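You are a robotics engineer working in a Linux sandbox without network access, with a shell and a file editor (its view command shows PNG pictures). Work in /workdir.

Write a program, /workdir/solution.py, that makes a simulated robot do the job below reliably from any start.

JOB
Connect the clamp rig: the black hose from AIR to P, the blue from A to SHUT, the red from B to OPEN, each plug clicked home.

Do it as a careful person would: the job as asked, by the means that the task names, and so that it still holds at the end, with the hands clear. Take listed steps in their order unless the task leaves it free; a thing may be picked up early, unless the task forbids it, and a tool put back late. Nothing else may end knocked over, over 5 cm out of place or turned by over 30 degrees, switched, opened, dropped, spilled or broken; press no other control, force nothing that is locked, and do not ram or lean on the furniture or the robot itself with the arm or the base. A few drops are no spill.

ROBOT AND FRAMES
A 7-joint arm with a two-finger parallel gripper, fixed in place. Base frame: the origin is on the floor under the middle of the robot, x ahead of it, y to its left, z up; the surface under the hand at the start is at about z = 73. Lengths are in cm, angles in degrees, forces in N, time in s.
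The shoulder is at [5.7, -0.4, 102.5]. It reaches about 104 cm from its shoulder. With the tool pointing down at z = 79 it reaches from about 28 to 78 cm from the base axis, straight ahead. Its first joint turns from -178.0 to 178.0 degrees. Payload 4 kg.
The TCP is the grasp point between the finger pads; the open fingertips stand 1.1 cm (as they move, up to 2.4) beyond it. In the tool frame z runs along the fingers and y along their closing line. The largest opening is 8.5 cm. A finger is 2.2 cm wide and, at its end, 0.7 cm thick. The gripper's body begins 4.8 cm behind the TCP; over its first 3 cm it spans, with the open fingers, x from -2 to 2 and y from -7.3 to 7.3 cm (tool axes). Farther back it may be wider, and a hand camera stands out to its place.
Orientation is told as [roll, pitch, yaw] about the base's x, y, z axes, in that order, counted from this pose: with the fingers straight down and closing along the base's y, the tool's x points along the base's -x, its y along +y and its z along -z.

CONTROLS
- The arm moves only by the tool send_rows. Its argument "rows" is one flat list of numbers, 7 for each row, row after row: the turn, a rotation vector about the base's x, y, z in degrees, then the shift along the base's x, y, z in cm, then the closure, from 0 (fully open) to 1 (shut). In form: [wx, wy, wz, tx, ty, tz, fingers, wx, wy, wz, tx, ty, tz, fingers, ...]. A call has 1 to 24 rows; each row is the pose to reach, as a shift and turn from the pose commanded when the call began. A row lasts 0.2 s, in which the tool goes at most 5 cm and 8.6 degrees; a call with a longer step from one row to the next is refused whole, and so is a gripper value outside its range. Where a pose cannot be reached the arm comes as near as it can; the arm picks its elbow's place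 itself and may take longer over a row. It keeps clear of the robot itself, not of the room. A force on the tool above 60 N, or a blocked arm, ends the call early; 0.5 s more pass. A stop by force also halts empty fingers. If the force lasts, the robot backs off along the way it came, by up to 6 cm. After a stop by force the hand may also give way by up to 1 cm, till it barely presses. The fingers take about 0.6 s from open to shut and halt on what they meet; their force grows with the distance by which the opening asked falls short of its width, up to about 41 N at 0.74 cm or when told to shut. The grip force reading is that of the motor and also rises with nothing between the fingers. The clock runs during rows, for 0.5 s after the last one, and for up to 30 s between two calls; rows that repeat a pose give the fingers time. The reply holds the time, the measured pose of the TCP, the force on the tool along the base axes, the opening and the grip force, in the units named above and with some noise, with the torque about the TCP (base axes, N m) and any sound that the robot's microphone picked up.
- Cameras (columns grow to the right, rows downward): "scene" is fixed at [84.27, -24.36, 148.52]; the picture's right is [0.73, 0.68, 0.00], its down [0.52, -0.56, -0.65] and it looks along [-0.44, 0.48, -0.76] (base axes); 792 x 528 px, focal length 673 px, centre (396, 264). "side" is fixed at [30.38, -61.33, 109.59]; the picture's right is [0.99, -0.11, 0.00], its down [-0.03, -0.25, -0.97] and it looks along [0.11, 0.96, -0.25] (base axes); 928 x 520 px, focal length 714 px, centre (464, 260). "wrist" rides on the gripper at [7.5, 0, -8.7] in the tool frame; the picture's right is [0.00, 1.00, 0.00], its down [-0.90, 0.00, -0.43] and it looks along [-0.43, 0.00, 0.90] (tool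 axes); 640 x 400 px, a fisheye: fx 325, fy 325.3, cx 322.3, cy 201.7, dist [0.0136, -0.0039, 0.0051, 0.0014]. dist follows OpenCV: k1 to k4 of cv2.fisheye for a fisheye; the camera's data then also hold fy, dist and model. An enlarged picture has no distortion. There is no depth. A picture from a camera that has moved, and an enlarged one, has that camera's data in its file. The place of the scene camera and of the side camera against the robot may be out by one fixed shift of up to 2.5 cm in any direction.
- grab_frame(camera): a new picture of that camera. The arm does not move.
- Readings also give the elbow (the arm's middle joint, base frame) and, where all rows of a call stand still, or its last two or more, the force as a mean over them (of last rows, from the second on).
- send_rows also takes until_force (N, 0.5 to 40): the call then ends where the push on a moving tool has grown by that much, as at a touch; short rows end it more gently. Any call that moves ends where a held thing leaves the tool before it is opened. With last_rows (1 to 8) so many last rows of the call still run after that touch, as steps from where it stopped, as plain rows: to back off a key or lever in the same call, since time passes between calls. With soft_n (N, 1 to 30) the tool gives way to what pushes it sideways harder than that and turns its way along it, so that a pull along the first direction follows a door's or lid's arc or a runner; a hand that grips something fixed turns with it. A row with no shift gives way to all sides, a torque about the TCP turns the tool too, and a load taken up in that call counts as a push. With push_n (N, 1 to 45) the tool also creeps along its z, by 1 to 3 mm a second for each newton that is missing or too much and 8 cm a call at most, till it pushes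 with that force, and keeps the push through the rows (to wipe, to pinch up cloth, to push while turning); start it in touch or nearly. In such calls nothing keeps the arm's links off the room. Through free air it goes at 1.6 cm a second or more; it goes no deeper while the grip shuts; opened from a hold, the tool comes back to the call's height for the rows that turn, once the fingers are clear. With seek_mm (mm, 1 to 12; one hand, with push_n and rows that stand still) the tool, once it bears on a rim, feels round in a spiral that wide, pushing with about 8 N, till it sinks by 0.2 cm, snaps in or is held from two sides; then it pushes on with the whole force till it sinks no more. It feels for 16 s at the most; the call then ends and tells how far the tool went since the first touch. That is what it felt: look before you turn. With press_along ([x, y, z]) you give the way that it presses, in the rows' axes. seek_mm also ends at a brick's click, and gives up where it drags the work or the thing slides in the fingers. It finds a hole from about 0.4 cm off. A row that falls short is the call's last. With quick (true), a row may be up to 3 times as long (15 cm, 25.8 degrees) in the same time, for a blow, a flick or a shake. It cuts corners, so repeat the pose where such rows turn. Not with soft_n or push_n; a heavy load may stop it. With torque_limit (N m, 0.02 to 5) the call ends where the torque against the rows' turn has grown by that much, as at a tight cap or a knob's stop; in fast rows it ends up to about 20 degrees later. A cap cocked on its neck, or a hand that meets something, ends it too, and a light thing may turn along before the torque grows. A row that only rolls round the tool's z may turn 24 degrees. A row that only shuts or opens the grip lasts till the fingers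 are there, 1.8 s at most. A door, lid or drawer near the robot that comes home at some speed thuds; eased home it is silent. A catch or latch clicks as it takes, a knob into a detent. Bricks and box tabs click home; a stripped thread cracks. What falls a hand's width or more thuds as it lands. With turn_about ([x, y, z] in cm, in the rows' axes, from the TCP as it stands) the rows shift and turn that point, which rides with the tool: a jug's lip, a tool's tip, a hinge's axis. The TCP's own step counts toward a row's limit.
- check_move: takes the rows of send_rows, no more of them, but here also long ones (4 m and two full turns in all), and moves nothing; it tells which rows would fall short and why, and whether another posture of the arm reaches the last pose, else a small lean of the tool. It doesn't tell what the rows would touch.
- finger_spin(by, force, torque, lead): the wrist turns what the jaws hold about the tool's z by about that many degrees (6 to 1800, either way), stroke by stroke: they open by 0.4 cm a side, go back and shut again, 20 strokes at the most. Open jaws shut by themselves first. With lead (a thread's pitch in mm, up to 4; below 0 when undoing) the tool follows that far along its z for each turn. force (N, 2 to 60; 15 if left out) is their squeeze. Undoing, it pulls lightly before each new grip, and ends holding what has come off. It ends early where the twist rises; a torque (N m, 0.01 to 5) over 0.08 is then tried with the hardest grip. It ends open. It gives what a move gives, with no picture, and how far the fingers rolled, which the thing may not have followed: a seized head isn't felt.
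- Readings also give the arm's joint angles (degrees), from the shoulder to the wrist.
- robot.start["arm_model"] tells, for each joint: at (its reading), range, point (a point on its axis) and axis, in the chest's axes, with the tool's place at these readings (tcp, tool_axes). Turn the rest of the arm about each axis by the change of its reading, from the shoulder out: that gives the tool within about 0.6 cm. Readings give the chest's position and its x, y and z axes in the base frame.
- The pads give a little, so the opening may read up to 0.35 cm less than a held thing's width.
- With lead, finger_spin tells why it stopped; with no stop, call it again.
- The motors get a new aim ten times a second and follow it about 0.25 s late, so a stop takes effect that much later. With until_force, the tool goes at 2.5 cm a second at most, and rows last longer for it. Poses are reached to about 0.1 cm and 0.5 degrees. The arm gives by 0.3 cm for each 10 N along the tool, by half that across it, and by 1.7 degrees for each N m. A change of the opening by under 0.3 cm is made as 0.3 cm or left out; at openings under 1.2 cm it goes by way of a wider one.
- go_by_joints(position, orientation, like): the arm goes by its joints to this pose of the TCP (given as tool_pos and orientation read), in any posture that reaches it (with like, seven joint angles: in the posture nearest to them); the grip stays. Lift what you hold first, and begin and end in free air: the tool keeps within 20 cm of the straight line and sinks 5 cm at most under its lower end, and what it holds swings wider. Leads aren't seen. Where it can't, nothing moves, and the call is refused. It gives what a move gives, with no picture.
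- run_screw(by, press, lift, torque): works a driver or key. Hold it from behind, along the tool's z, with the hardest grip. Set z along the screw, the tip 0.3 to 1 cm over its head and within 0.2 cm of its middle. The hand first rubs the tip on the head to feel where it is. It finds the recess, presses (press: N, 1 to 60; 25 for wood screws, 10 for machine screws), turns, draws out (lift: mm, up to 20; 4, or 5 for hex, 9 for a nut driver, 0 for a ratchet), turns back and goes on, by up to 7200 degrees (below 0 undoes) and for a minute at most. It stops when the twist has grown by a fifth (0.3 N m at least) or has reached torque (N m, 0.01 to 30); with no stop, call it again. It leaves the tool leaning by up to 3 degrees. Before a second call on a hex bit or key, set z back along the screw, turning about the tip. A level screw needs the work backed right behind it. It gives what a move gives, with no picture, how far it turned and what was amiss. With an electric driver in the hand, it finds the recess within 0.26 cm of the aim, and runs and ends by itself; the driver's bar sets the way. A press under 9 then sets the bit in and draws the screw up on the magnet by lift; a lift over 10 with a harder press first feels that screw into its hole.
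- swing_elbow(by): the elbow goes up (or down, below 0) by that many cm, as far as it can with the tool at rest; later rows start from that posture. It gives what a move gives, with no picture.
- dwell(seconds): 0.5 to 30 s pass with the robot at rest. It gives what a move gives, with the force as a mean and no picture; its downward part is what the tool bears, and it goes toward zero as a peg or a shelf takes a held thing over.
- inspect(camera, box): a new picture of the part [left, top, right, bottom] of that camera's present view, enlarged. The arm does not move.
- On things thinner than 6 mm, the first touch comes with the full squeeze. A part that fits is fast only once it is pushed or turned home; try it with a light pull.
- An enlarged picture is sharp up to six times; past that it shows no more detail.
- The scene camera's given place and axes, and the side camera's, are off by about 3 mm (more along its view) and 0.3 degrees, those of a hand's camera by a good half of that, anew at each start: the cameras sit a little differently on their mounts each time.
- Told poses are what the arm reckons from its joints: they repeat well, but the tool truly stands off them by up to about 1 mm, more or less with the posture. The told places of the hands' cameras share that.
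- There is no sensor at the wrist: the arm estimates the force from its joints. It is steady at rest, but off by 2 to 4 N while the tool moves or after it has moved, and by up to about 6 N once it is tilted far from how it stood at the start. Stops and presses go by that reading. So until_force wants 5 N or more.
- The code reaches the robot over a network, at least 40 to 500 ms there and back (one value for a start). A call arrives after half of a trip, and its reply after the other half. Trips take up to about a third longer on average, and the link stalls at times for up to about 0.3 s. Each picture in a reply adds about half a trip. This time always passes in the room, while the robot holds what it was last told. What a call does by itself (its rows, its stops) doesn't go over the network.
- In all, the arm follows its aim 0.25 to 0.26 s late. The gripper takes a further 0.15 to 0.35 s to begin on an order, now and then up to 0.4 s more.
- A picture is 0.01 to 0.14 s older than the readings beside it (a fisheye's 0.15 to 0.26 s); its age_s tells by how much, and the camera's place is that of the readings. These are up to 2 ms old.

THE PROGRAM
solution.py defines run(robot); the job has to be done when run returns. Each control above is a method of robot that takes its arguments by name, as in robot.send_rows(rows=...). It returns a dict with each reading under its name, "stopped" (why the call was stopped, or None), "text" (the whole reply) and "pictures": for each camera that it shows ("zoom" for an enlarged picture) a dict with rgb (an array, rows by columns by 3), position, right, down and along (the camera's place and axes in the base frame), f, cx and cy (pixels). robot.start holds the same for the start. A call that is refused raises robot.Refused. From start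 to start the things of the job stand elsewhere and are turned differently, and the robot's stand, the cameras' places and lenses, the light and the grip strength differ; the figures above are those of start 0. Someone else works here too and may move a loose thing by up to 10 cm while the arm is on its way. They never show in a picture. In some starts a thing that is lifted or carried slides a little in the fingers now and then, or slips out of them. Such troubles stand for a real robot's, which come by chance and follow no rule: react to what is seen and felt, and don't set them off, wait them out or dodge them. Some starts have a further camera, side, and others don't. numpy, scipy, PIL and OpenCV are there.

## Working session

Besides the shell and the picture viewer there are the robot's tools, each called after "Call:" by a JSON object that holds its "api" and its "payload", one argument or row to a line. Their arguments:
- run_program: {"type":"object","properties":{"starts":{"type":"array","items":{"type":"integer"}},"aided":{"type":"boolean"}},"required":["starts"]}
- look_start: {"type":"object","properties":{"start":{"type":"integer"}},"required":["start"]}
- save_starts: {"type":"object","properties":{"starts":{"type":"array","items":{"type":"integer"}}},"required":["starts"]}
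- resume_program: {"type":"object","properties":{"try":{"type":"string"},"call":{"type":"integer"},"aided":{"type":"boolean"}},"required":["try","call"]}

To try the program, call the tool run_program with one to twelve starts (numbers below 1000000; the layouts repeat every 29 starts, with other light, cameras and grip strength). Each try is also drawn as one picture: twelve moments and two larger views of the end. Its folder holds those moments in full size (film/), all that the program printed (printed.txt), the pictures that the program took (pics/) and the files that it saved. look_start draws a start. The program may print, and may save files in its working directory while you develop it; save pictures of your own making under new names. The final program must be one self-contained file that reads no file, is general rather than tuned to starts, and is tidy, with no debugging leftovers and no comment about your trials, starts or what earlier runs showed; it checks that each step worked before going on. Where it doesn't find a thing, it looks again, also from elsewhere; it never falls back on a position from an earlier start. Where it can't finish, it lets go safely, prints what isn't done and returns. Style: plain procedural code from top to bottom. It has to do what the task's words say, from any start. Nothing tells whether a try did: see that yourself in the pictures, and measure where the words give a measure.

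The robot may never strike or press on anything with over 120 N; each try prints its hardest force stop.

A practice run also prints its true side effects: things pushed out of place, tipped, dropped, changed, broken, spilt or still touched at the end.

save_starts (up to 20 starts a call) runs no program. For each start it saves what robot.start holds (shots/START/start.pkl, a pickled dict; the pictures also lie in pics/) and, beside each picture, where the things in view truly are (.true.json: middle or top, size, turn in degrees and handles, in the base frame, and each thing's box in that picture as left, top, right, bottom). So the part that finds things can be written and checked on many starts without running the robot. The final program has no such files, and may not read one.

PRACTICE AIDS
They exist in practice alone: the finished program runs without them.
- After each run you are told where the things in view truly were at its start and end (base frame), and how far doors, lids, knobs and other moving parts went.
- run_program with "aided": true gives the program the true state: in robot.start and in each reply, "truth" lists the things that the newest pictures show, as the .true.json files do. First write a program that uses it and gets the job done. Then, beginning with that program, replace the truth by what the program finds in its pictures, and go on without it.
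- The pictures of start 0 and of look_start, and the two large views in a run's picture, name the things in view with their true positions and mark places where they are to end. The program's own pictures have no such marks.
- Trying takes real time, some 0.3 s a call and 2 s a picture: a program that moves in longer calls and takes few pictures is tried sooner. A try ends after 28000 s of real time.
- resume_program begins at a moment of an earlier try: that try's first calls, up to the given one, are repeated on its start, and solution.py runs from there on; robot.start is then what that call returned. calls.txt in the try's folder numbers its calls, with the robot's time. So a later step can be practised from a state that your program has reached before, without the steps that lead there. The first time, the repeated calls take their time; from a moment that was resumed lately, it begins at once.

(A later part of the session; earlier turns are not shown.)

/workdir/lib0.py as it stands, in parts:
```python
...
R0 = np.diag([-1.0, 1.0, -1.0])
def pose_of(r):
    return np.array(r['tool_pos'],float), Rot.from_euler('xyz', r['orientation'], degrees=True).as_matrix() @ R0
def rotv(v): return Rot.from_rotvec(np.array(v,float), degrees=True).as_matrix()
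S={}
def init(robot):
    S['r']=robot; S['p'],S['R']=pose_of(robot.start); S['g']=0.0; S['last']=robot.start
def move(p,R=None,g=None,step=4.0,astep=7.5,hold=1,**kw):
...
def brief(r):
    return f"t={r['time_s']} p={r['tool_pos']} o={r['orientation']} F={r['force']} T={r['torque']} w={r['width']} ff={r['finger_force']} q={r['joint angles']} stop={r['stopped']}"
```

View /workdir/runs/003_start0/pics/003_zoom.png

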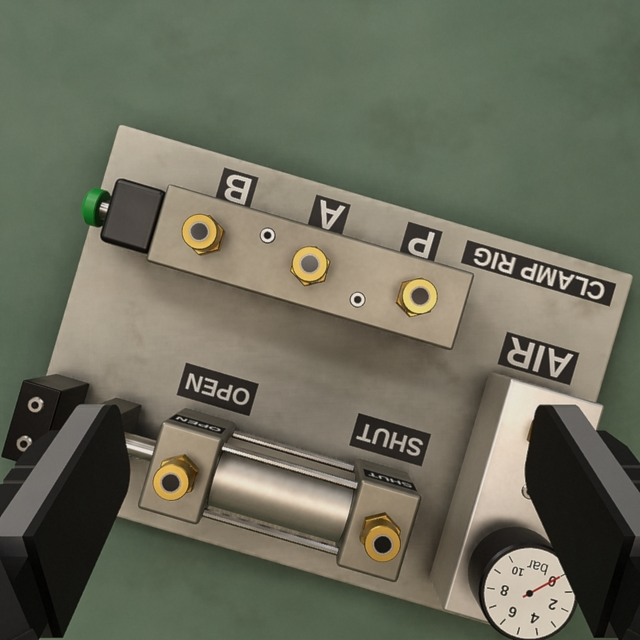

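View /workdir/runs/003_start0/pics/014_zoom.png

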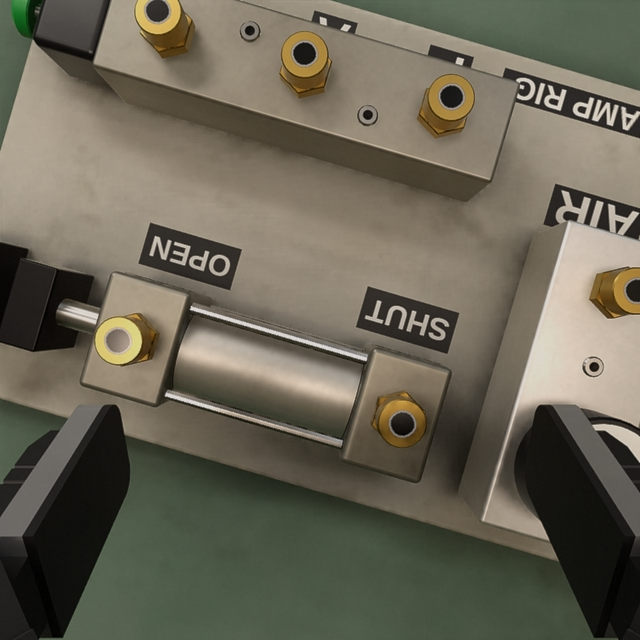

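View /workdir/runs/003_start0/pics/020_zoom.png

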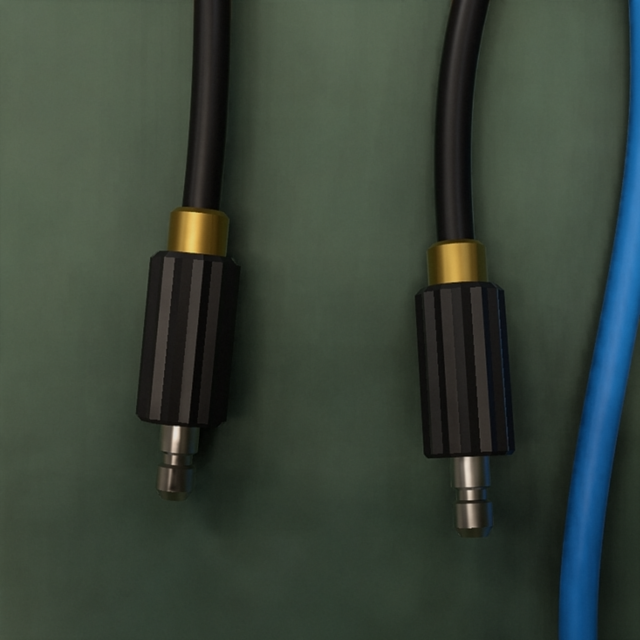

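View /workdir/runs/003_start0/pics/023_zoom.png

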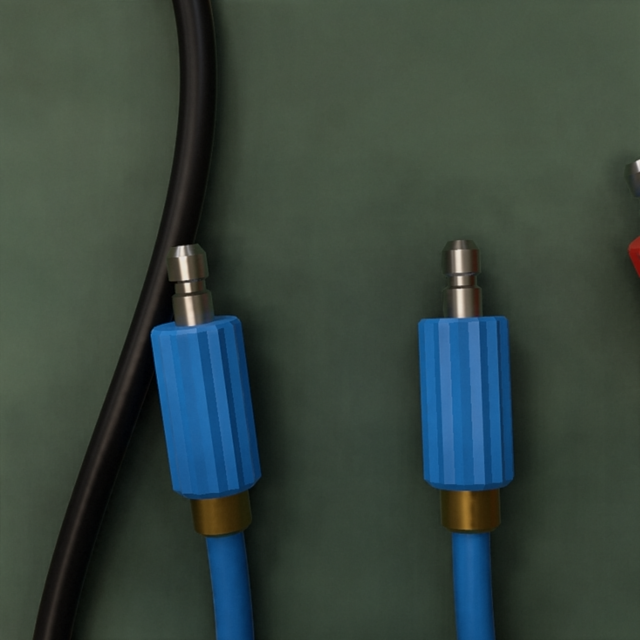

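View /workdir/runs/003_start0/pics/025_zoom.png

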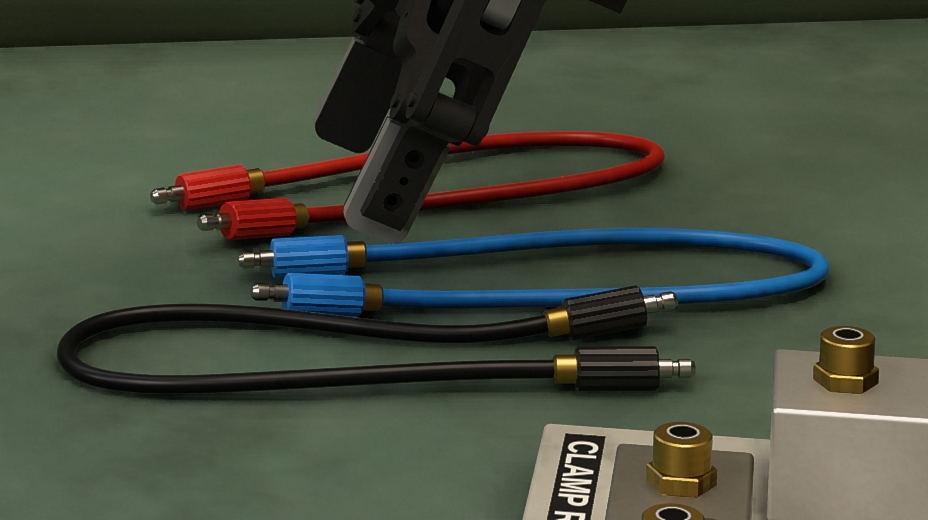

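View /workdir/runs/003_start0/film.png

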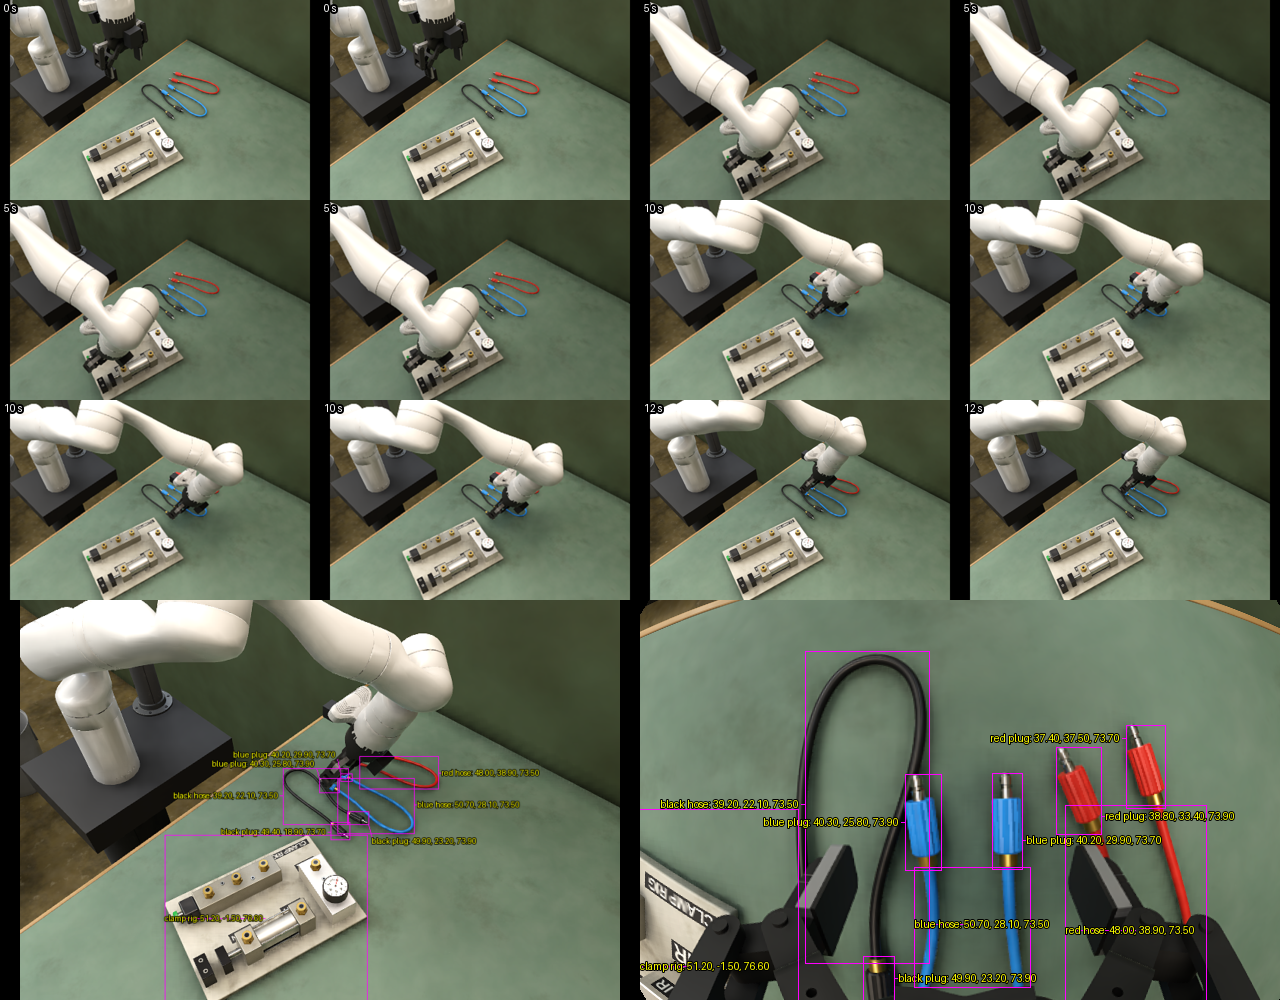

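```bash
cd /workdir; cat > geo.py <<'EOF'
import numpy as np, cv2, json, pickle
def load(path):
    c=json.load(open(path.replace('.png','.json')))
    c={k:(np.array(v) if isinstance(v,list) else v) for k,v in c.items()}
    c['rgb']=cv2.imread(path)[:,:,::-1].copy()
    return c
def axes(c):
    A=np.array([c['right'],c['down'],c['along']],float)
    u,_,v=np.linalg.svd(A); return u@v
def project(c,P):
    q=(np.asarray(P,float)-c['position'])@axes(c).T
    if c.get('model')=='fisheye':
        r=np.hypot(q[...,0],q[...,1])+1e-9; th=np.arctan2(r,q[...,2]); k=c['dist']
        d=th*(1+k[0]*th**2+k[1]*th**4+k[2]*th**6+k[3]*th**8)
        return np.stack([c['cx']+c['f']*d*q[...,0]/r,c['cy']+c['fy']*d*q[...,1]/r],-1)
    return np.stack([c['cx']+c['f']*q[...,0]/q[...,2],c['cy']+c['f']*q[...,1]/q[...,2]],-1)
def ray(c,uv):
    uv=np.asarray(uv,float)
    x=(uv[...,0]-c['cx'])/c['f']; y=(uv[...,1]-c['cy'])/c.get('fy',c['f'])
    if c.get('model')=='fisheye':
        d=np.hypot(x,y)+1e-9; th=d.copy(); k=c['dist']
        for _ in range(8): th=d/(1+k[0]*th**2+k[1]*th**4+k[2]*th**6+k[3]*th**8)
        q=np.stack([np.sin(th)*x/d,np.sin(th)*y/d,np.cos(th)],-1)
    else:
        q=np.stack([x,y,np.ones_like(x)],-1); q/=np.linalg.norm(q,axis=-1,keepdims=True)
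    return q@axes(c)
def onz(c,uv,z):
    d=ray(c,uv); return c['position']+d*((z-c['position'][2])/d[...,2])[...,None]
def tri(obs):
    A=np.zeros((3,3));b=np.zeros(3)
    for c,uv in obs:
        d=ray(c,uv);M=np.eye(3)-np.outer(d,d);A+=M;b+=M@c['position']
    P=np.linalg.solve(A,b)
    return P,[np.round(project(c,P)-uv,1) for c,uv in obs]
EOF
python3 -c "
import cv2,numpy as np
a=[cv2.imread(f'runs/003_start0/pics/{n}_zoom.png') for n in ['007','010','004']]
cv2.imwrite('tmp/a.png',np.hstack(a))"
```

```text
(no output)
```

View /workdir/tmp/a.png

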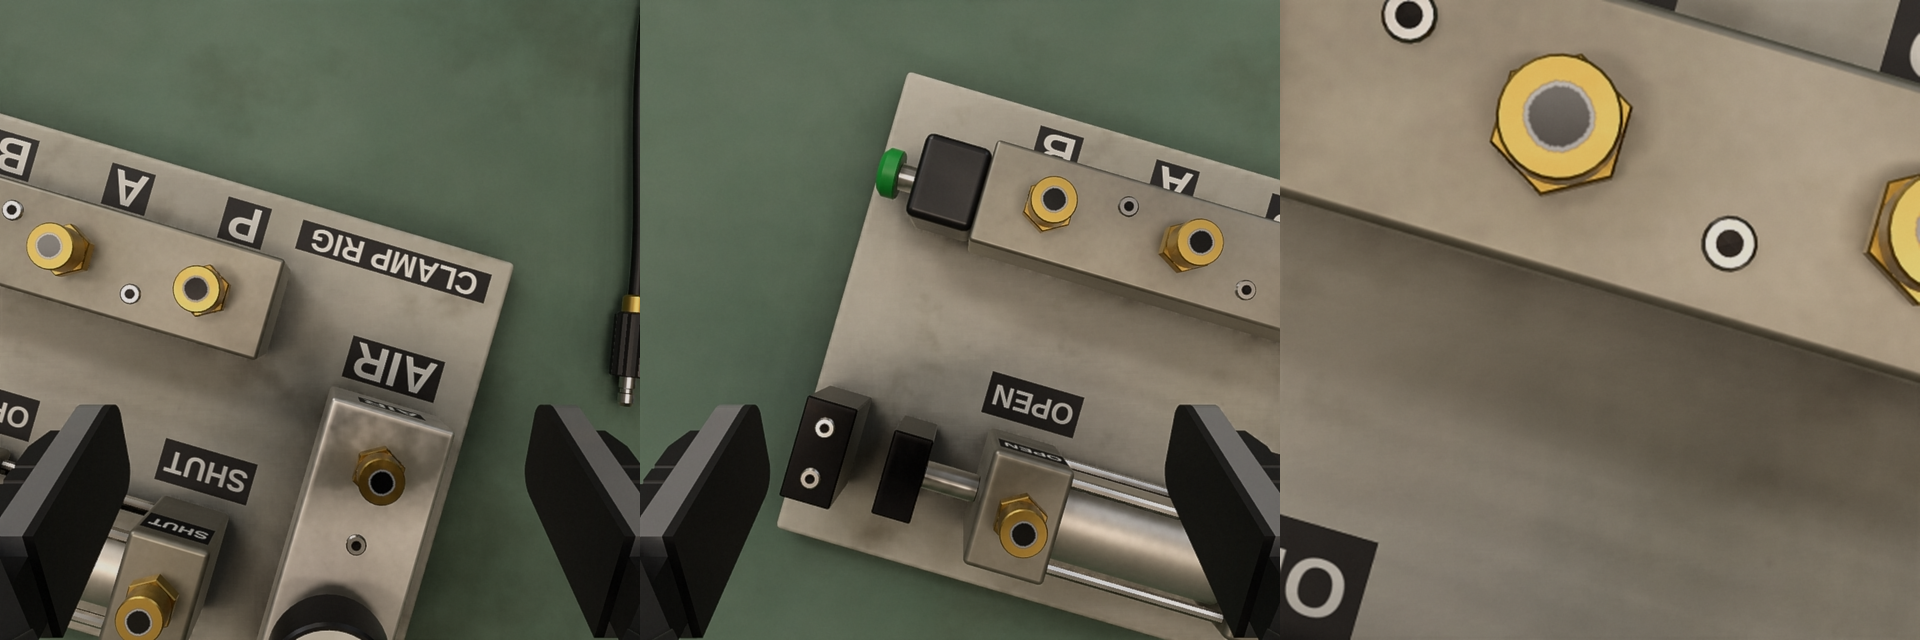

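```bash
cd /workdir; cat > t1.py <<'EOF'
from geo import *
L=lambda n: load(f'runs/003_start0/pics/{n}_zoom.png')
c3,c7,c10,c14,c25=L('003'),L('007'),L('010'),L('014'),L('025')
F={'B':[(c3,(200.5,232.5)),(c10,(414,199.5)),(c14,(156.5,11))],
'A':[(c3,(310.5,264)),(c7,(48.5,245.5)),(c10,(561,242)),(c14,(304.5,53))],
'P':[(c3,(420,295.5)),(c7,(196,288.5)),(c14,(451,96))],
'OPEN':[(c3,(171,482.5)),(c10,(383.5,534.5)),(c14,(117,341))],
'SHUT':[(c3,(382,544)),(c7,(138.5,622)),(c14,(402,423.5))],
'AIR':[(c7,(381.5,483)),(c14,(635,290))],
'scr1':[(c3,(267.5,235.5)),(c7,(12,210)),(c10,(489,206.5)),(c14,(249.5,31))],
'scr2':[(c3,(357.5,299.5)),(c7,(130,294)),(c10,(606.5,290)),(c14,(368,115))],
'scr3':[(c7,(356,545)),(c14,(594,367))],
'stop1':[(c3,(36,405)),(c10,(185,428))],
'stop2':[(c3,(25,443)),(c10,(170,478))],
'cornerB':[(c3,(120,125)),(c10,(269,72))],
'cornerP':[(c3,(633,274)),(c7,(513,264))],
'valve1':[(c3,(169,185)),(c10,(358,141))],
'valve2':[(c3,(149,259)),(c10,(329,243)),(c14,(93,65))],
'valve3':[(c3,(453,348)),(c7,(255,358)),(c14,(488,181))],
'valve4':[(c3,(474,274)),(c7,(283,260)),(c14,(517,80))],
'air1':[(c3,(502,398)),(c7,(330,400)),(c14,(568,221))],
'air2':[(c3,(444,611)),(c14,(482,522))],
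'cylO1':[(c3,(160,430)),(c10,(352,449)),(c14,(105,272))],
'cylO2':[(c3,(197,523)),(c10,(404,584)),(c14,(160,406))],
'cylS1':[(c3,(419,497)),(c7,(210,545)),(c14,(451,369))],
'cylS2':[(c3,(396,581)),(c14,(419,482))],
}
y=np.radians(-106);Rz=np.array([[np.cos(y),-np.sin(y),0],[np.sin(y),np.cos(y),0],[0,0,1]])
for k,o in F.items():
    P,e=tri(o); print(k,P.round(2),(Rz.T@(P-[51.2,-1.5,73])).round(2),e)
for nm,c,uv,z in [('gauge',c3,(529,593),80.3),('green',c10,(250,173),75.5),('blk1',c10,(285,134),76.8),('blk2',c10,(330,231),76.8),('stopA',c10,(165,390),77),('stopB',c10,(187,507),77),('jawA',c10,(250,430),77),('jawB',c10,(271,523),77)]:
    print(nm,(Rz.T@(onz(c,uv,z)-[51.2,-1.5,73])).round(2))
EOF
python3 t1.py
python3 - <<'EOF'
import pickle,numpy as np,cv2
ims=[]
for s in range(0,30):
    d=pickle.load(open(f'/workdir/shots/{s}/start.pkl','rb'))
    im=d['pictures']['scene']['rgb'][200:,100:600,::-1].copy()
    im=cv2.resize(im,(400,262),interpolation=cv2.INTER_AREA)
    cv2.putText(im,str(s),(5,25),0,0.9,(0,255,255),2)
    ims.append(im)
cv2.imwrite('/workdir/tmp/a.png',np.vstack([np.hstack(ims[i:i+5]) for i in range(0,30,5)]))
EOF
```

```text
B [44.39 -6.76 79.04] [ 6.93 -5.09  6.04] [array([-1.4,  0.2]), array([-0.7,  1. ]), array([ 2.4, -1.2])]
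A [45.71 -2.16 78.99] [ 2.15 -5.1   5.99] [array([-0.7, -0.1]), array([0.1, 1.3]), array([-0.9,  0. ]), array([ 1.7, -1.3])]
P [47.04  2.43 78.82] [-2.63 -5.08  5.82] [array([-0.8,  0. ]), array([0.4, 0.3]), array([ 0.7, -0.5])]
OPEN [54.66 -7.84 79.65] [5.14 5.07 6.65] [array([-0.4,  0.6]), array([-1.4,  1.7]), array([ 2.2, -2.4])]
SHUT [57.29  0.75 79.4 ] [-3.84  5.23  6.4 ] [array([-0.6,  0.4]), array([0.4, 0.2]), array([ 0.3, -0.7])]
AIR [53.22  8.26 78.74] [-9.94 -0.75  5.74] [array([-0.2, -0.3]), array([0.3, 0.3])]
scr1 [44.32 -4.05 77.64] [ 4.35 -5.91  4.64] [array([0. , 0.1]), array([-0.5,  1.1]), array([-1.5,  0.1]), array([ 1.8, -1.5])]
scr2 [47.15 -0.09 77.61] [-0.24 -4.28  4.61] [array([0.1, 0.1]), array([-0.2,  0.8]), array([-1.4,  0.4]), array([ 1.2, -1.5])]
scr3 [55.74  7.53 77.41] [-9.93  1.87  4.41] [array([0.5, 0.8]), array([-0.6, -0.7])]
stop1 [ 51.72 -14.26  77.71] [12.12  4.02  4.71] [array([ 0.1, -0.3]), array([-0.1,  0.3])]
stop2 [ 53.41 -14.79  77.64] [12.16  5.79  4.64] [array([ 0.1, -0.1]), array([-0.1,  0.2])]
cornerB [ 38.29 -11.71  74.27] [13.37 -9.6   1.27] [array([0. , 0.1]), array([-0. , -0.1])]
cornerP [45.8  14.03 73.94] [-13.44  -9.48   0.94] [array([-0. ,  0.3]), array([ 0. , -0.4])]
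valve1 [42.06 -8.4  77.58] [ 9.15 -6.88  4.58] [array([0. , 0.1]), array([-0. , -0.1])]
valve2 [45.41 -9.39 77.47] [ 9.18 -3.39  4.47] [array([-1.4,  2.2]), array([-0. , -2.6]), array([ 2. , -0.1])]
valve3 [49.34  4.1  77.21] [-4.87 -3.34  4.21] [array([-2.3,  0.2]), array([0.7, 0.1]), array([ 2.3, -0.6])]
valve4 [45.99  5.05 77.39] [-4.86 -6.82  4.39] [array([-1.3, -0.9]), array([-0.5,  0.2]), array([2.2, 0.8])]
air1 [51.03  6.46 77.8 ] [-7.6  -2.36  4.8 ] [array([  5.5, -10.9]), array([-5.7,  9.4]), array([-2. ,  5.4])]
air2 [61.03  3.71 77.45] [-7.71  8.01  4.45] [array([-0.1, -0.1]), array([0.1, 0.1])]
cylO1 [52.52 -8.68 78.35] [6.54 3.25 5.35] [array([-1.3, -5. ]), array([-0. ,  6.8]), array([ 2.2, -0. ])]
cylO2 [56.84 -7.05 78.16] [3.78 6.95 5.16] [array([1.4, 0.7]), array([-1.8,  1.7]), array([ 0. , -2.5])]
cylS1 [55.77  2.59 77.59] [-5.2   3.27  4.59] [array([ 0. , -2.8]), array([0.7, 4.4]), array([-1.3, -0.5])]
cylS2 [59.62  1.55 77.58] [-5.25  7.25  4.58] [array([-0.2, -0.1]), array([0.3, 0.1])]
gauge [-9.8   5.19  7.3 ]
green [12.77 -5.29  2.5 ]
blk1 [11.7  -6.66  3.8 ]
blk2 [ 9.26 -3.82  3.8 ]
stopA [13.28  3.09  4.  ]
stopB [11.44  6.81  4.  ]
jawA [10.05  3.63  4.  ]
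jawB [8.47 6.55 4.  ]
```

View /workdir/tmp/a.png

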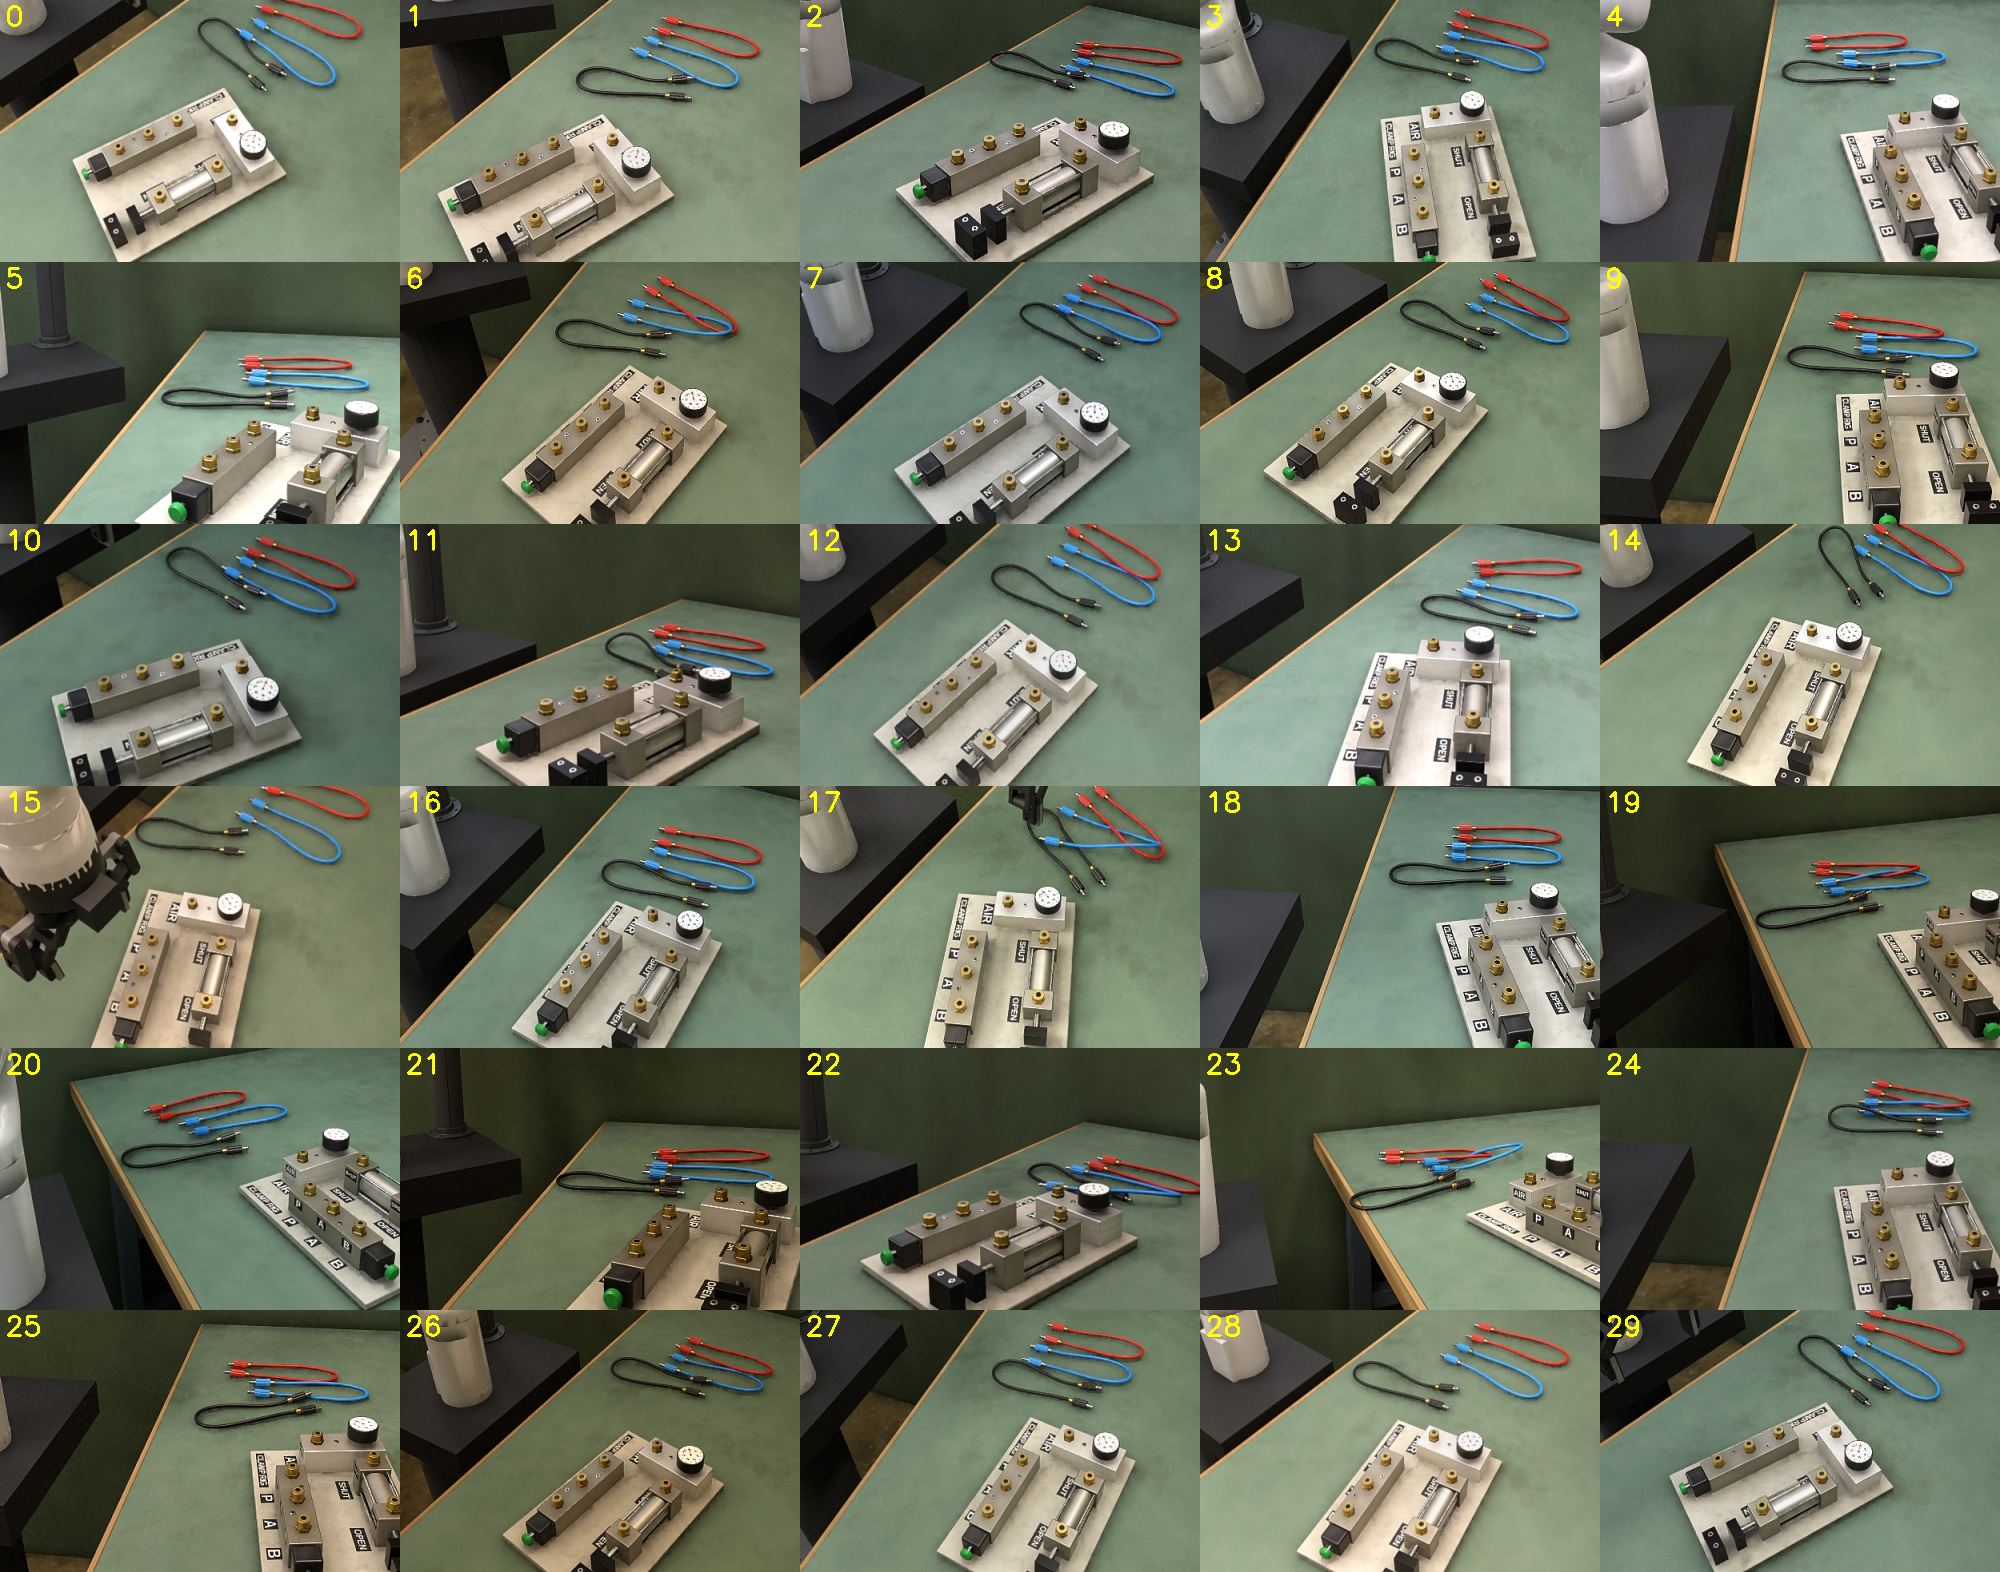

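```bash
cd /workdir; cat > body.py <<'EOF'
def frame(d,u,al):
    # tool axes for plug direction d, side u (towards the camera), angle al
    a=np.radians(al); z=np.cos(a)*d-np.sin(a)*u; x=np.sin(a)*d+np.cos(a)*u
    return np.stack([x,np.cross(z,x),z],1)
def run(robot):
    init(robot)
    def shot(box=None,cam='wrist'):
        r=robot.grab_frame(camera=cam) if box is None else robot.inspect(camera=cam,box=box)
        return r
    def tr(r):
        for t in r['truth']:
            if 'black' in t['name']: print('   ',t)
    al=40
    c=np.array([49.4,18.9,73.7]); d=np.array([np.cos(np.radians(-5)),np.sin(np.radians(-5)),0]); u=np.array([0,0,1.0])
    R=frame(d,u,al); G=np.array([-0.74,0,1.92])
    for g in (0.25,0.5,0.65,0.8,1.0,0.6):
        r=move(S['p'],g=g,hold=4); print(g,brief(r))
    Rm=rotv([0,0,90])@R0
    r=move([48,10,100],Rm); print(brief(r))
    p=c-0.3*d-R@G
    r=move(p+[0,0,12],R); print(brief(r))
    r=move(p+[0,0,2],R); print(brief(r)); shot(); shot([380,280,620,400],'side')
    r=move(p,R,step=0.5,hold=2); print(brief(r)); shot([480,320,620,400],'side')
    r=move(p,R,g=1,hold=4); print(r['text']); shot(); shot([240,200,400,360]); tr(shot([480,320,620,400],'side'))
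    r=move(p+[0,0,12],R,step=2); print(brief(r)); shot(); shot([240,200,400,360]); tr(shot(None,'side'))
    AIR=np.array([53.22,8.26,78.8])
    dn=np.array([0,0,-1.0]); un=np.array([np.cos(np.radians(-16)),np.sin(np.radians(-16)),0])
    R2=frame(dn,un,al)
    q=AIR+[0,0,2.55]-R2@G
    r=move(q+[0,0,6],R2,step=2,astep=5); print(brief(r)); shot(); shot([240,200,400,360]); tr(shot(None,'side')); shot(None,'scene')
    r=move(q+[0,0,0.5],R2,step=1,hold=3); print(brief(r)); shot(); shot([240,160,400,320]); tr(shot([540,280,680,400],'side'))
    r=robot.send_rows(rows=[0,0,0,0,0,0,1]*4,push_n=25,seek_mm=5,press_along=[0,0,-1]); print(r['text'])
    S['p'],S['R']=pose_of(r)
    shot(); shot([240,160,400,320]); tr(shot([540,280,680,400],'side'))
    r=move(S['p'],g=0.6,hold=4); print(r['text'])
    r=move(S['p']-S['R'][:,2]*10); print(r['text'])
    tr(shot()); tr(shot(None,'side')); shot(None,'scene')
EOF
cat lib0.py body.py > solution.py
```

```text
(no output)
```

Call:
{"api": "run_program", "payload": {
  "starts": [0],
  "aided": true
}}

```text
start 0: the program ran to its end; ended at 43 s after 39 calls; force stops 0; side effects: none; picture: runs/004_start0/film.png
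truly, at the start (base frame, cm): black hose middle [39.2, 22.1, 73.5]; black plug middle [49.9, 23.2, 73.9], turned -83.0 degrees; black plug middle [49.4, 18.9, 73.7], turned -95.0 degrees; blue hose middle [50.7, 28.1, 73.5]; blue plug middle [40.3, 25.8, 73.9], turned 102.0 degrees; blue plug middle [40.2, 29.9, 73.7], turned 92.0 degrees; red hose middle [48.0, 38.9, 73.5]; red plug middle [38.8, 33.4, 73.9], turned 122.0 degrees; red plug middle [37.4, 37.5, 73.7], turned 110.0 degrees; clamp rig middle [51.2, -1.5, 76.6], turned -106.0 degrees
truly, at the end (base frame, cm): black hose middle [39.2, 22.1, 73.5]; black plug middle [49.9, 23.2, 73.9], turned -83.0 degrees; black plug middle [49.4, 18.9, 73.7], turned -95.0 degrees; blue hose middle [50.7, 28.1, 73.5]; blue plug middle [40.3, 25.8, 73.9], turned 102.0 degrees; blue plug middle [40.2, 29.9, 73.7], turned 92.0 degrees; red hose middle [48.0, 38.9, 73.5]; red plug middle [38.8, 33.4, 73.9], turned 122.0 degrees; red plug middle [37.4, 37.5, 73.7], turned 110.0 degrees; clamp rig middle [51.2, -1.5, 76.6], turned -106.0 degrees
, 0.8]
mean force: [1.37, 0.38, 0.54]
torque: [-0.05, 0.29, 0.1]
width: 0.0
finger_force: 33.3
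joint angles: [-28.3, 79.9, -106.6, 104.4, 76.0, 103.4, 173.1]
elbow: [41.79, -20.8, 110.51]
joints allow a turn about the tool's z of: [360.0, 0.0]
chest position: [-0.01, -0.01, 102.48]
chest axes: [[1.0, 0.0, 0.0], [0.0, 1.0, 0.0], [0.0, 0.0, 1.0]]
    {'name': 'black hose', 'centre': [39.2, 22.1, 73.5], 'corners': [[32.2, 21.6, 73.3], [47.3, 19.1, 73.7], [47.9, 23.1, 73.6], [32.9, 25.1, 73.5]], 'top_z': 73.7}
    {'name': 'black plug', 'centre': [49.9, 23.2, 73.9], 'size': [1.4, 1.4, 4.5], 'yaw': -83.0, 'tilt': 98, 'foot_top_z': [72.6, 75.1]}
    {'name': 'black plug', 'centre': [49.4, 18.9, 73.7], 'size': [1.4, 1.4, 4.5], 'yaw': -95.0, 'tilt': 90, 'foot_top_z': [72.7, 74.7]}
time_s: 41.4
tool_pos: [47.35, 9.08, 87.29]
orientation: [-0.3, 0.1, 72.4]
force: [1.3, 0.3, 0.6]
mean force: [1.31, 0.28, 0.7]
torque: [-0.06, 0.28, 0.1]
width: 3.4
finger_force: 0.0
joint angles: [-28.3, 79.9, -106.6, 104.4, 76.0, 103.4, 173.1]
elbow: [41.79, -20.8, 110.51]
joints allow a turn about the tool's z of: [360.0, 0.0]
chest position: [-0.01, -0.01, 102.48]
chest axes: [[1.0, 0.0, 0.0], [0.0, 1.0, 0.0], [0.0, 0.0, 1.0]]
time_s: 42.8
tool_pos: [47.3, 9.07, 97.33]
orientation: [-0.3, 0.1, 72.4]
force: [0.5, 0.4, -0.6]
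torque: [0.05, 0.06, -0.05]
width: 3.4
finger_force: 0.0
joint angles: [-26.6, 71.9, -115.0, 95.4, 68.4, 111.9, 175.4]
elbow: [40.9, -19.13, 116.09]
joints allow a turn about the tool's z of: [360.0, 0.0]
chest position: [-0.01, -0.01, 102.48]
chest axes: [[1.0, 0.0, 0.0], [0.0, 1.0, 0.0], [0.0, 0.0, 1.0]]
    {'name': 'black hose', 'centre': [39.2, 22.1, 73.5], 'corners': [[32.2, 21.6, 73.3], [47.3, 19.1, 73.7], [47.9, 23.1, 73.6], [32.9, 25.1, 73.5]], 'top_z': 73.7}
    {'name': 'black plug', 'centre': [49.9, 23.2, 73.9], 'size': [1.4, 1.4, 4.5], 'yaw': -83.0, 'tilt': 98, 'foot_top_z': [72.6, 75.1]}
    {'name': 'black plug', 'centre': [49.4, 18.9, 73.7], 'size': [1.4, 1.4, 4.5], 'yaw': -95.0, 'tilt': 90, 'foot_top_z': [72.7, 74.7]}
    {'name': 'black hose', 'centre': [39.2, 22.1, 73.5], 'corners': [[32.2, 21.6, 73.3], [47.3, 19.1, 73.7], [47.9, 23.1, 73.6], [32.9, 25.1, 73.5]], 'top_z': 73.7}
    {'name': 'black plug', 'centre': [49.9, 23.2, 73.9], 'size': [1.4, 1.4, 4.5], 'yaw': -83.0, 'tilt': 98, 'foot_top_z': [72.6, 75.1]}
    {'name': 'black plug', 'centre': [49.4, 18.9, 73.7], 'size': [1.4, 1.4, 4.5], 'yaw': -95.0, 'tilt': 90, 'foot_top_z': [72.7, 74.7]}
```

```bash
cd /workdir; grep -v "name" runs/004_start0/printed.txt | head -50 | cut -c1-260
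```

```text
0.25 t=2.0 p=[45.79, 4.51, 105.37] o=[0.1, 0.0, -0.1] F=[0.0, 0.1, -0.1] T=[-0.01, -0.01, 0.01] w=6.44 ff=0.0 q=[-36.9, 23.8, -63.3, 88.8, 21.4, 80.6, 152.1] stop=None
0.5 t=3.9 p=[45.79, 4.51, 105.37] o=[0.1, 0.0, -0.1] F=[0.0, 0.0, 0.0] T=[0.01, 0.01, 0.0] w=4.24 ff=0.0 q=[-36.9, 23.8, -63.3, 88.8, 21.4, 80.6, 152.1] stop=None
0.65 t=5.9 p=[45.79, 4.51, 105.37] o=[0.1, 0.0, -0.1] F=[0.0, 0.1, -0.1] T=[-0.01, -0.01, 0.0] w=3.04 ff=0.0 q=[-36.9, 23.8, -63.3, 88.8, 21.4, 80.6, 152.1] stop=None
0.8 t=7.6 p=[45.79, 4.51, 105.37] o=[0.1, 0.0, -0.1] F=[0.0, 0.0, -0.1] T=[0.0, -0.01, 0.0] w=1.72 ff=0.1 q=[-36.9, 23.8, -63.3, 88.8, 21.4, 80.6, 152.1] stop=None
1.0 t=9.6 p=[45.8, 4.51, 105.37] o=[0.1, 0.0, -0.1] F=[0.0, 0.1, -0.1] T=[-0.02, -0.01, 0.0] w=0.0 ff=30.0 q=[-36.9, 23.8, -63.3, 88.8, 21.4, 80.6, 152.1] stop=None
0.6 t=11.8 p=[45.8, 4.51, 105.37] o=[0.1, 0.0, -0.1] F=[0.0, 0.1, -0.2] T=[0.0, -0.01, 0.02] w=3.4 ff=0.1 q=[-36.9, 23.8, -63.3, 88.8, 21.4, 80.6, 152.1] stop=None
t=14.3 p=[47.56, 8.88, 101.03] o=[0.0, -0.2, 71.4] F=[1.2, 1.0, 1.3] T=[-0.02, 0.18, 0.06] w=3.4 ff=0.0 q=[-25.0, 70.7, -119.6, 90.6, 67.8, 117.4, 175.2] stop=None
t=15.1 p=[47.38, 9.04, 100.91] o=[-0.8, 0.4, 72.4] F=[2.0, -0.3, 0.2] T=[0.11, 0.31, -0.11] w=3.4 ff=0.0 q=[-24.6, 70.4, -119.3, 91.3, 68.1, 117.4, 175.4] stop=None
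t=16.4 p=[47.35, 9.07, 90.85] o=[-0.8, 0.4, 72.4] F=[1.7, -1.9, -0.4] T=[0.33, 0.15, 0.22] w=3.4 ff=0.0 q=[-28.6, 74.3, -106.8, 101.9, 71.5, 102.9, 174.8] stop=None
t=18.3 p=[47.36, 9.11, 88.82] o=[-0.8, 0.4, 72.4] F=[0.3, 0.3, 0.7] T=[-0.01, -0.09, 0.17] w=3.4 ff=0.2 q=[-28.7, 76.0, -105.0, 103.5, 73.3, 101.3, 174.2] stop=None
time_s: 20.4
tool_pos: [47.36, 9.12, 88.82]
orientation: [-0.8, 0.4, 72.4]
force: [0.3, 0.4, 0.7]
mean force: [0.31, 0.34, 0.73]
torque: [0.0, -0.08, 0.16]
width: 0.0
finger_force: 33.1
joint angles: [-28.7, 76.0, -105.0, 103.5, 73.3, 101.3, 174.2]
elbow: [41.01, -20.7, 113.3]
joints allow a turn about the tool's z of: [360.0, 0.0]
chest position: [-0.01, -0.01, 102.48]
chest axes: [[1.0, 0.0, 0.0], [0.0, 1.0, 0.0], [0.0, 0.0, 1.0]]
t=22.6 p=[47.38, 9.07, 100.8] o=[-0.8, 0.4, 72.4] F=[4.7, -0.5, 0.1] T=[0.05, 0.6, -0.13] w=0.0 ff=32.7 q=[-24.5, 70.6, -119.4, 91.4, 68.2, 117.4, 175.3] stop=None
t=23.6 p=[47.38, 9.06, 100.84] o=[-0.3, 0.1, 72.4] F=[2.6, -1.3, -0.6] T=[0.2, 0.29, -0.1] w=0.0 ff=32.8 q=[-24.7, 70.7, -119.5, 91.1, 68.0, 117.4, 175.5] stop=None
t=26.2 p=[47.32, 9.11, 95.29] o=[-0.3, 0.1, 72.4] F=[2.1, 1.8, -2.5] T=[-0.15, 0.27, 0.13] w=0.0 ff=32.7 q=[-27.1, 73.3, -113.1, 97.5, 69.5, 109.7, 175.0] stop=None
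time_s: 39.0
tool_pos: [47.35, 9.08, 87.29]
orientation: [-0.3, 0.1, 72.4]
force: [1.3, 0.3, 0.8]
mean force: [1.37, 0.38, 0.54]
torque: [-0.05, 0.29, 0.1]
width: 0.0
finger_force: 33.3
joint angles: [-28.3, 79.9, -106.6, 104.4, 76.0, 103.4, 173.1]
elbow: [41.79, -20.8, 110.51]
joints allow a turn about the tool's z of: [360.0, 0.0]
chest position: [-0.01, -0.01, 102.48]
chest axes: [[1.0, 0.0, 0.0], [0.0, 1.0, 0.0], [0.0, 0.0, 1.0]]
time_s: 41.4
tool_pos: [47.35, 9.08, 87.29]
orientation: [-0.3, 0.1, 72.4]
force: [1.3, 0.3, 0.6]
mean force: [1.31, 0.28, 0.7]
torque: [-0.06, 0.28, 0.1]
width: 3.4
finger_force: 0.0
joint angles: [-28.3, 79.9, -106.6, 104.4, 76.0, 103.4, 173.1]
elbow: [41.79, -20.8, 110.51]
joints allow a turn about the tool's z of: [360.0, 0.0]
```

```bash
cd /workdir; python3 - <<'EOF'
s=open('body.py').read()
s=s.replace("""    for g in (0.25,0.5,0.65,0.8,1.0,0.6):
        r=move(S['p'],g=g,hold=4); print(g,brief(r))
    Rm=rotv([0,0,90])@R0
    r=move([48,10,100],Rm); print(brief(r))""","""    Rm=rotv([0,0,-90])@R0
    r=move([48,10,100],Rm,g=0.6); print(brief(r))""")
s=s.replace("print('   ',t)","print('   ',t['name'],t['centre'],t.get('yaw'),t.get('tilt'),t.get('corners',''))")
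open('body.py','w').write(s)
EOF
cat lib0.py body.py > solution.py
```

```text
(no output)
```

Call:
{"api": "run_program", "payload": {
  "starts": [0],
  "aided": true
}}

```text
start 0: the program ran to its end; ended at 31 s after 33 calls; force stops 0; side effects: none; picture: runs/005_start0/film.png
truly, at the start (base frame, cm): black hose middle [39.2, 22.1, 73.5]; black plug middle [49.9, 23.2, 73.9], turned -83.0 degrees; black plug middle [49.4, 18.9, 73.7], turned -95.0 degrees; blue hose middle [50.7, 28.1, 73.5]; blue plug middle [40.3, 25.8, 73.9], turned 102.0 degrees; blue plug middle [40.2, 29.9, 73.7], turned 92.0 degrees; red hose middle [48.0, 38.9, 73.5]; red plug middle [38.8, 33.4, 73.9], turned 122.0 degrees; red plug middle [37.4, 37.5, 73.7], turned 110.0 degrees; clamp rig middle [51.2, -1.5, 76.6], turned -106.0 degrees
truly, at the end (base frame, cm): black hose middle [52.8, 14.0, 87.5]; black plug middle [53.4, 14.6, 75.2], turned -141.0 degrees; black plug middle [53.2, 8.3, 80.1], turned -139.0 degrees; blue hose middle [50.7, 28.1, 73.5]; blue plug middle [40.3, 25.8, 73.9], turned 102.0 degrees; blue plug middle [40.2, 29.9, 73.7], turned 92.0 degrees; red hose middle [48.0, 38.9, 73.5]; red plug middle [38.8, 33.4, 73.9], turned 122.0 degrees; red plug middle [37.4, 37.5, 73.7], turned 110.0 degrees; clamp rig middle [51.2, -1.5, 76.6], turned -106.0 degrees
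.9, 44.8, -22.4, 107.9, -11.2] stop=None
    black hose [53.1, 14.5, 87.9] None None [[53.2, 8.2, 83.6], [53.2, 8.2, 83.6], [54.0, 19.4, 90.9], [53.8, 19.3, 92.5]]
    black plug [53.5, 14.7, 75.2] -141.0 13 
    black plug [53.2, 8.2, 81.6] -139.0 1 
time_s: 26.8
tool_pos: [55.13, 7.74, 80.8]
orientation: [0.4, -46.5, 164.5]
force: [5.3, 0.9, -4.1]
mean force: [1.76, -0.11, 13.32]
torque: [-0.22, 0.11, 0.03]
width: 1.36
finger_force: 41.1
joint angles: [4.6, 76.8, 13.4, 32.0, -23.6, 117.5, -13.5]
elbow: [46.89, 2.71, 111.89]
joints allow a turn about the tool's z of: [160.0, -200.0]
the tool went since the first touch: [0.16, -0.03, -1.37]
chest position: [-0.0, -0.01, 102.48]
chest axes: [[1.0, 0.0, -0.0002], [0.0, 1.0, 0.0], [0.0002, 0.0, 1.0]]
heard: snap
stopped in row 4: it sank and bears again, or is held from two sides; the commanded pose is now the measured one
    black hose [52.8, 14.0, 87.5] None None [[53.1, 8.3, 82.1], [53.1, 8.3, 82.1], [53.6, 18.6, 91.1], [53.5, 18.6, 91.9]]
    black plug [53.4, 14.6, 75.2] -141.0 14 
    black plug [53.2, 8.3, 80.1] -139.0 1 
time_s: 29.9
tool_pos: [55.12, 7.75, 80.81]
orientation: [0.4, -46.4, 164.5]
force: [3.4, 1.1, 0.8]
mean force: [3.37, 1.01, 0.64]
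torque: [-0.18, 0.23, 0.06]
width: 3.44
finger_force: 0.1
joint angles: [4.6, 76.8, 13.4, 32.0, -23.6, 117.5, -13.5]
elbow: [46.91, 2.71, 112.0]
joints allow a turn about the tool's z of: [160.0, -200.0]
chest position: [-0.01, -0.01, 102.48]
chest axes: [[1.0, 0.0, 0.0], [0.0, 1.0, 0.0], [0.0, 0.0, 1.0]]
time_s: 31.2
tool_pos: [55.4, 7.66, 81.16]
orientation: [0.5, -46.5, 164.5]
force: [1.1, 1.0, 1.1]
torque: [-0.19, 0.05, -0.12]
width: 3.44
finger_force: 0.1
joint angles: [0.6, 77.5, -3.8, 29.5, -10.3, 117.4, -19.3]
elbow: [47.1, -0.09, 111.62]
out of reach, approached as far as the arm can: row 1 (row 1: joint 6 at its end (1 is at the shoulder); short by 3.0 cm and 0.0 degrees)
joints allow a turn about the tool's z of: [160.0, -200.0]
chest position: [-0.01, -0.01, 102.48]
chest axes: [[1.0, 0.0, 0.0], [0.0, 1.0, 0.0], [0.0, 0.0, 1.0]]
    black hose [52.8, 14.0, 87.5] None None [[53.1, 8.3, 82.1], [53.1, 8.3, 82.1], [53.6, 18.6, 91.1], [53.5, 18.6, 91.9]]
    black plug [53.4, 14.6, 75.2] -141.0 14 
    black plug [53.2, 8.3, 80.1] -139.0 1 
    black hose [52.8, 14.0, 87.5] None None [[53.1, 8.3, 82.1], [53.1, 8.3, 82.1], [53.6, 18.6, 91.1], [53.5, 18.6, 91.9]]
    black plug [53.4, 14.6, 75.2] -141.0 14 
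    black plug [53.2, 8.3, 80.1] -139.0 1
```

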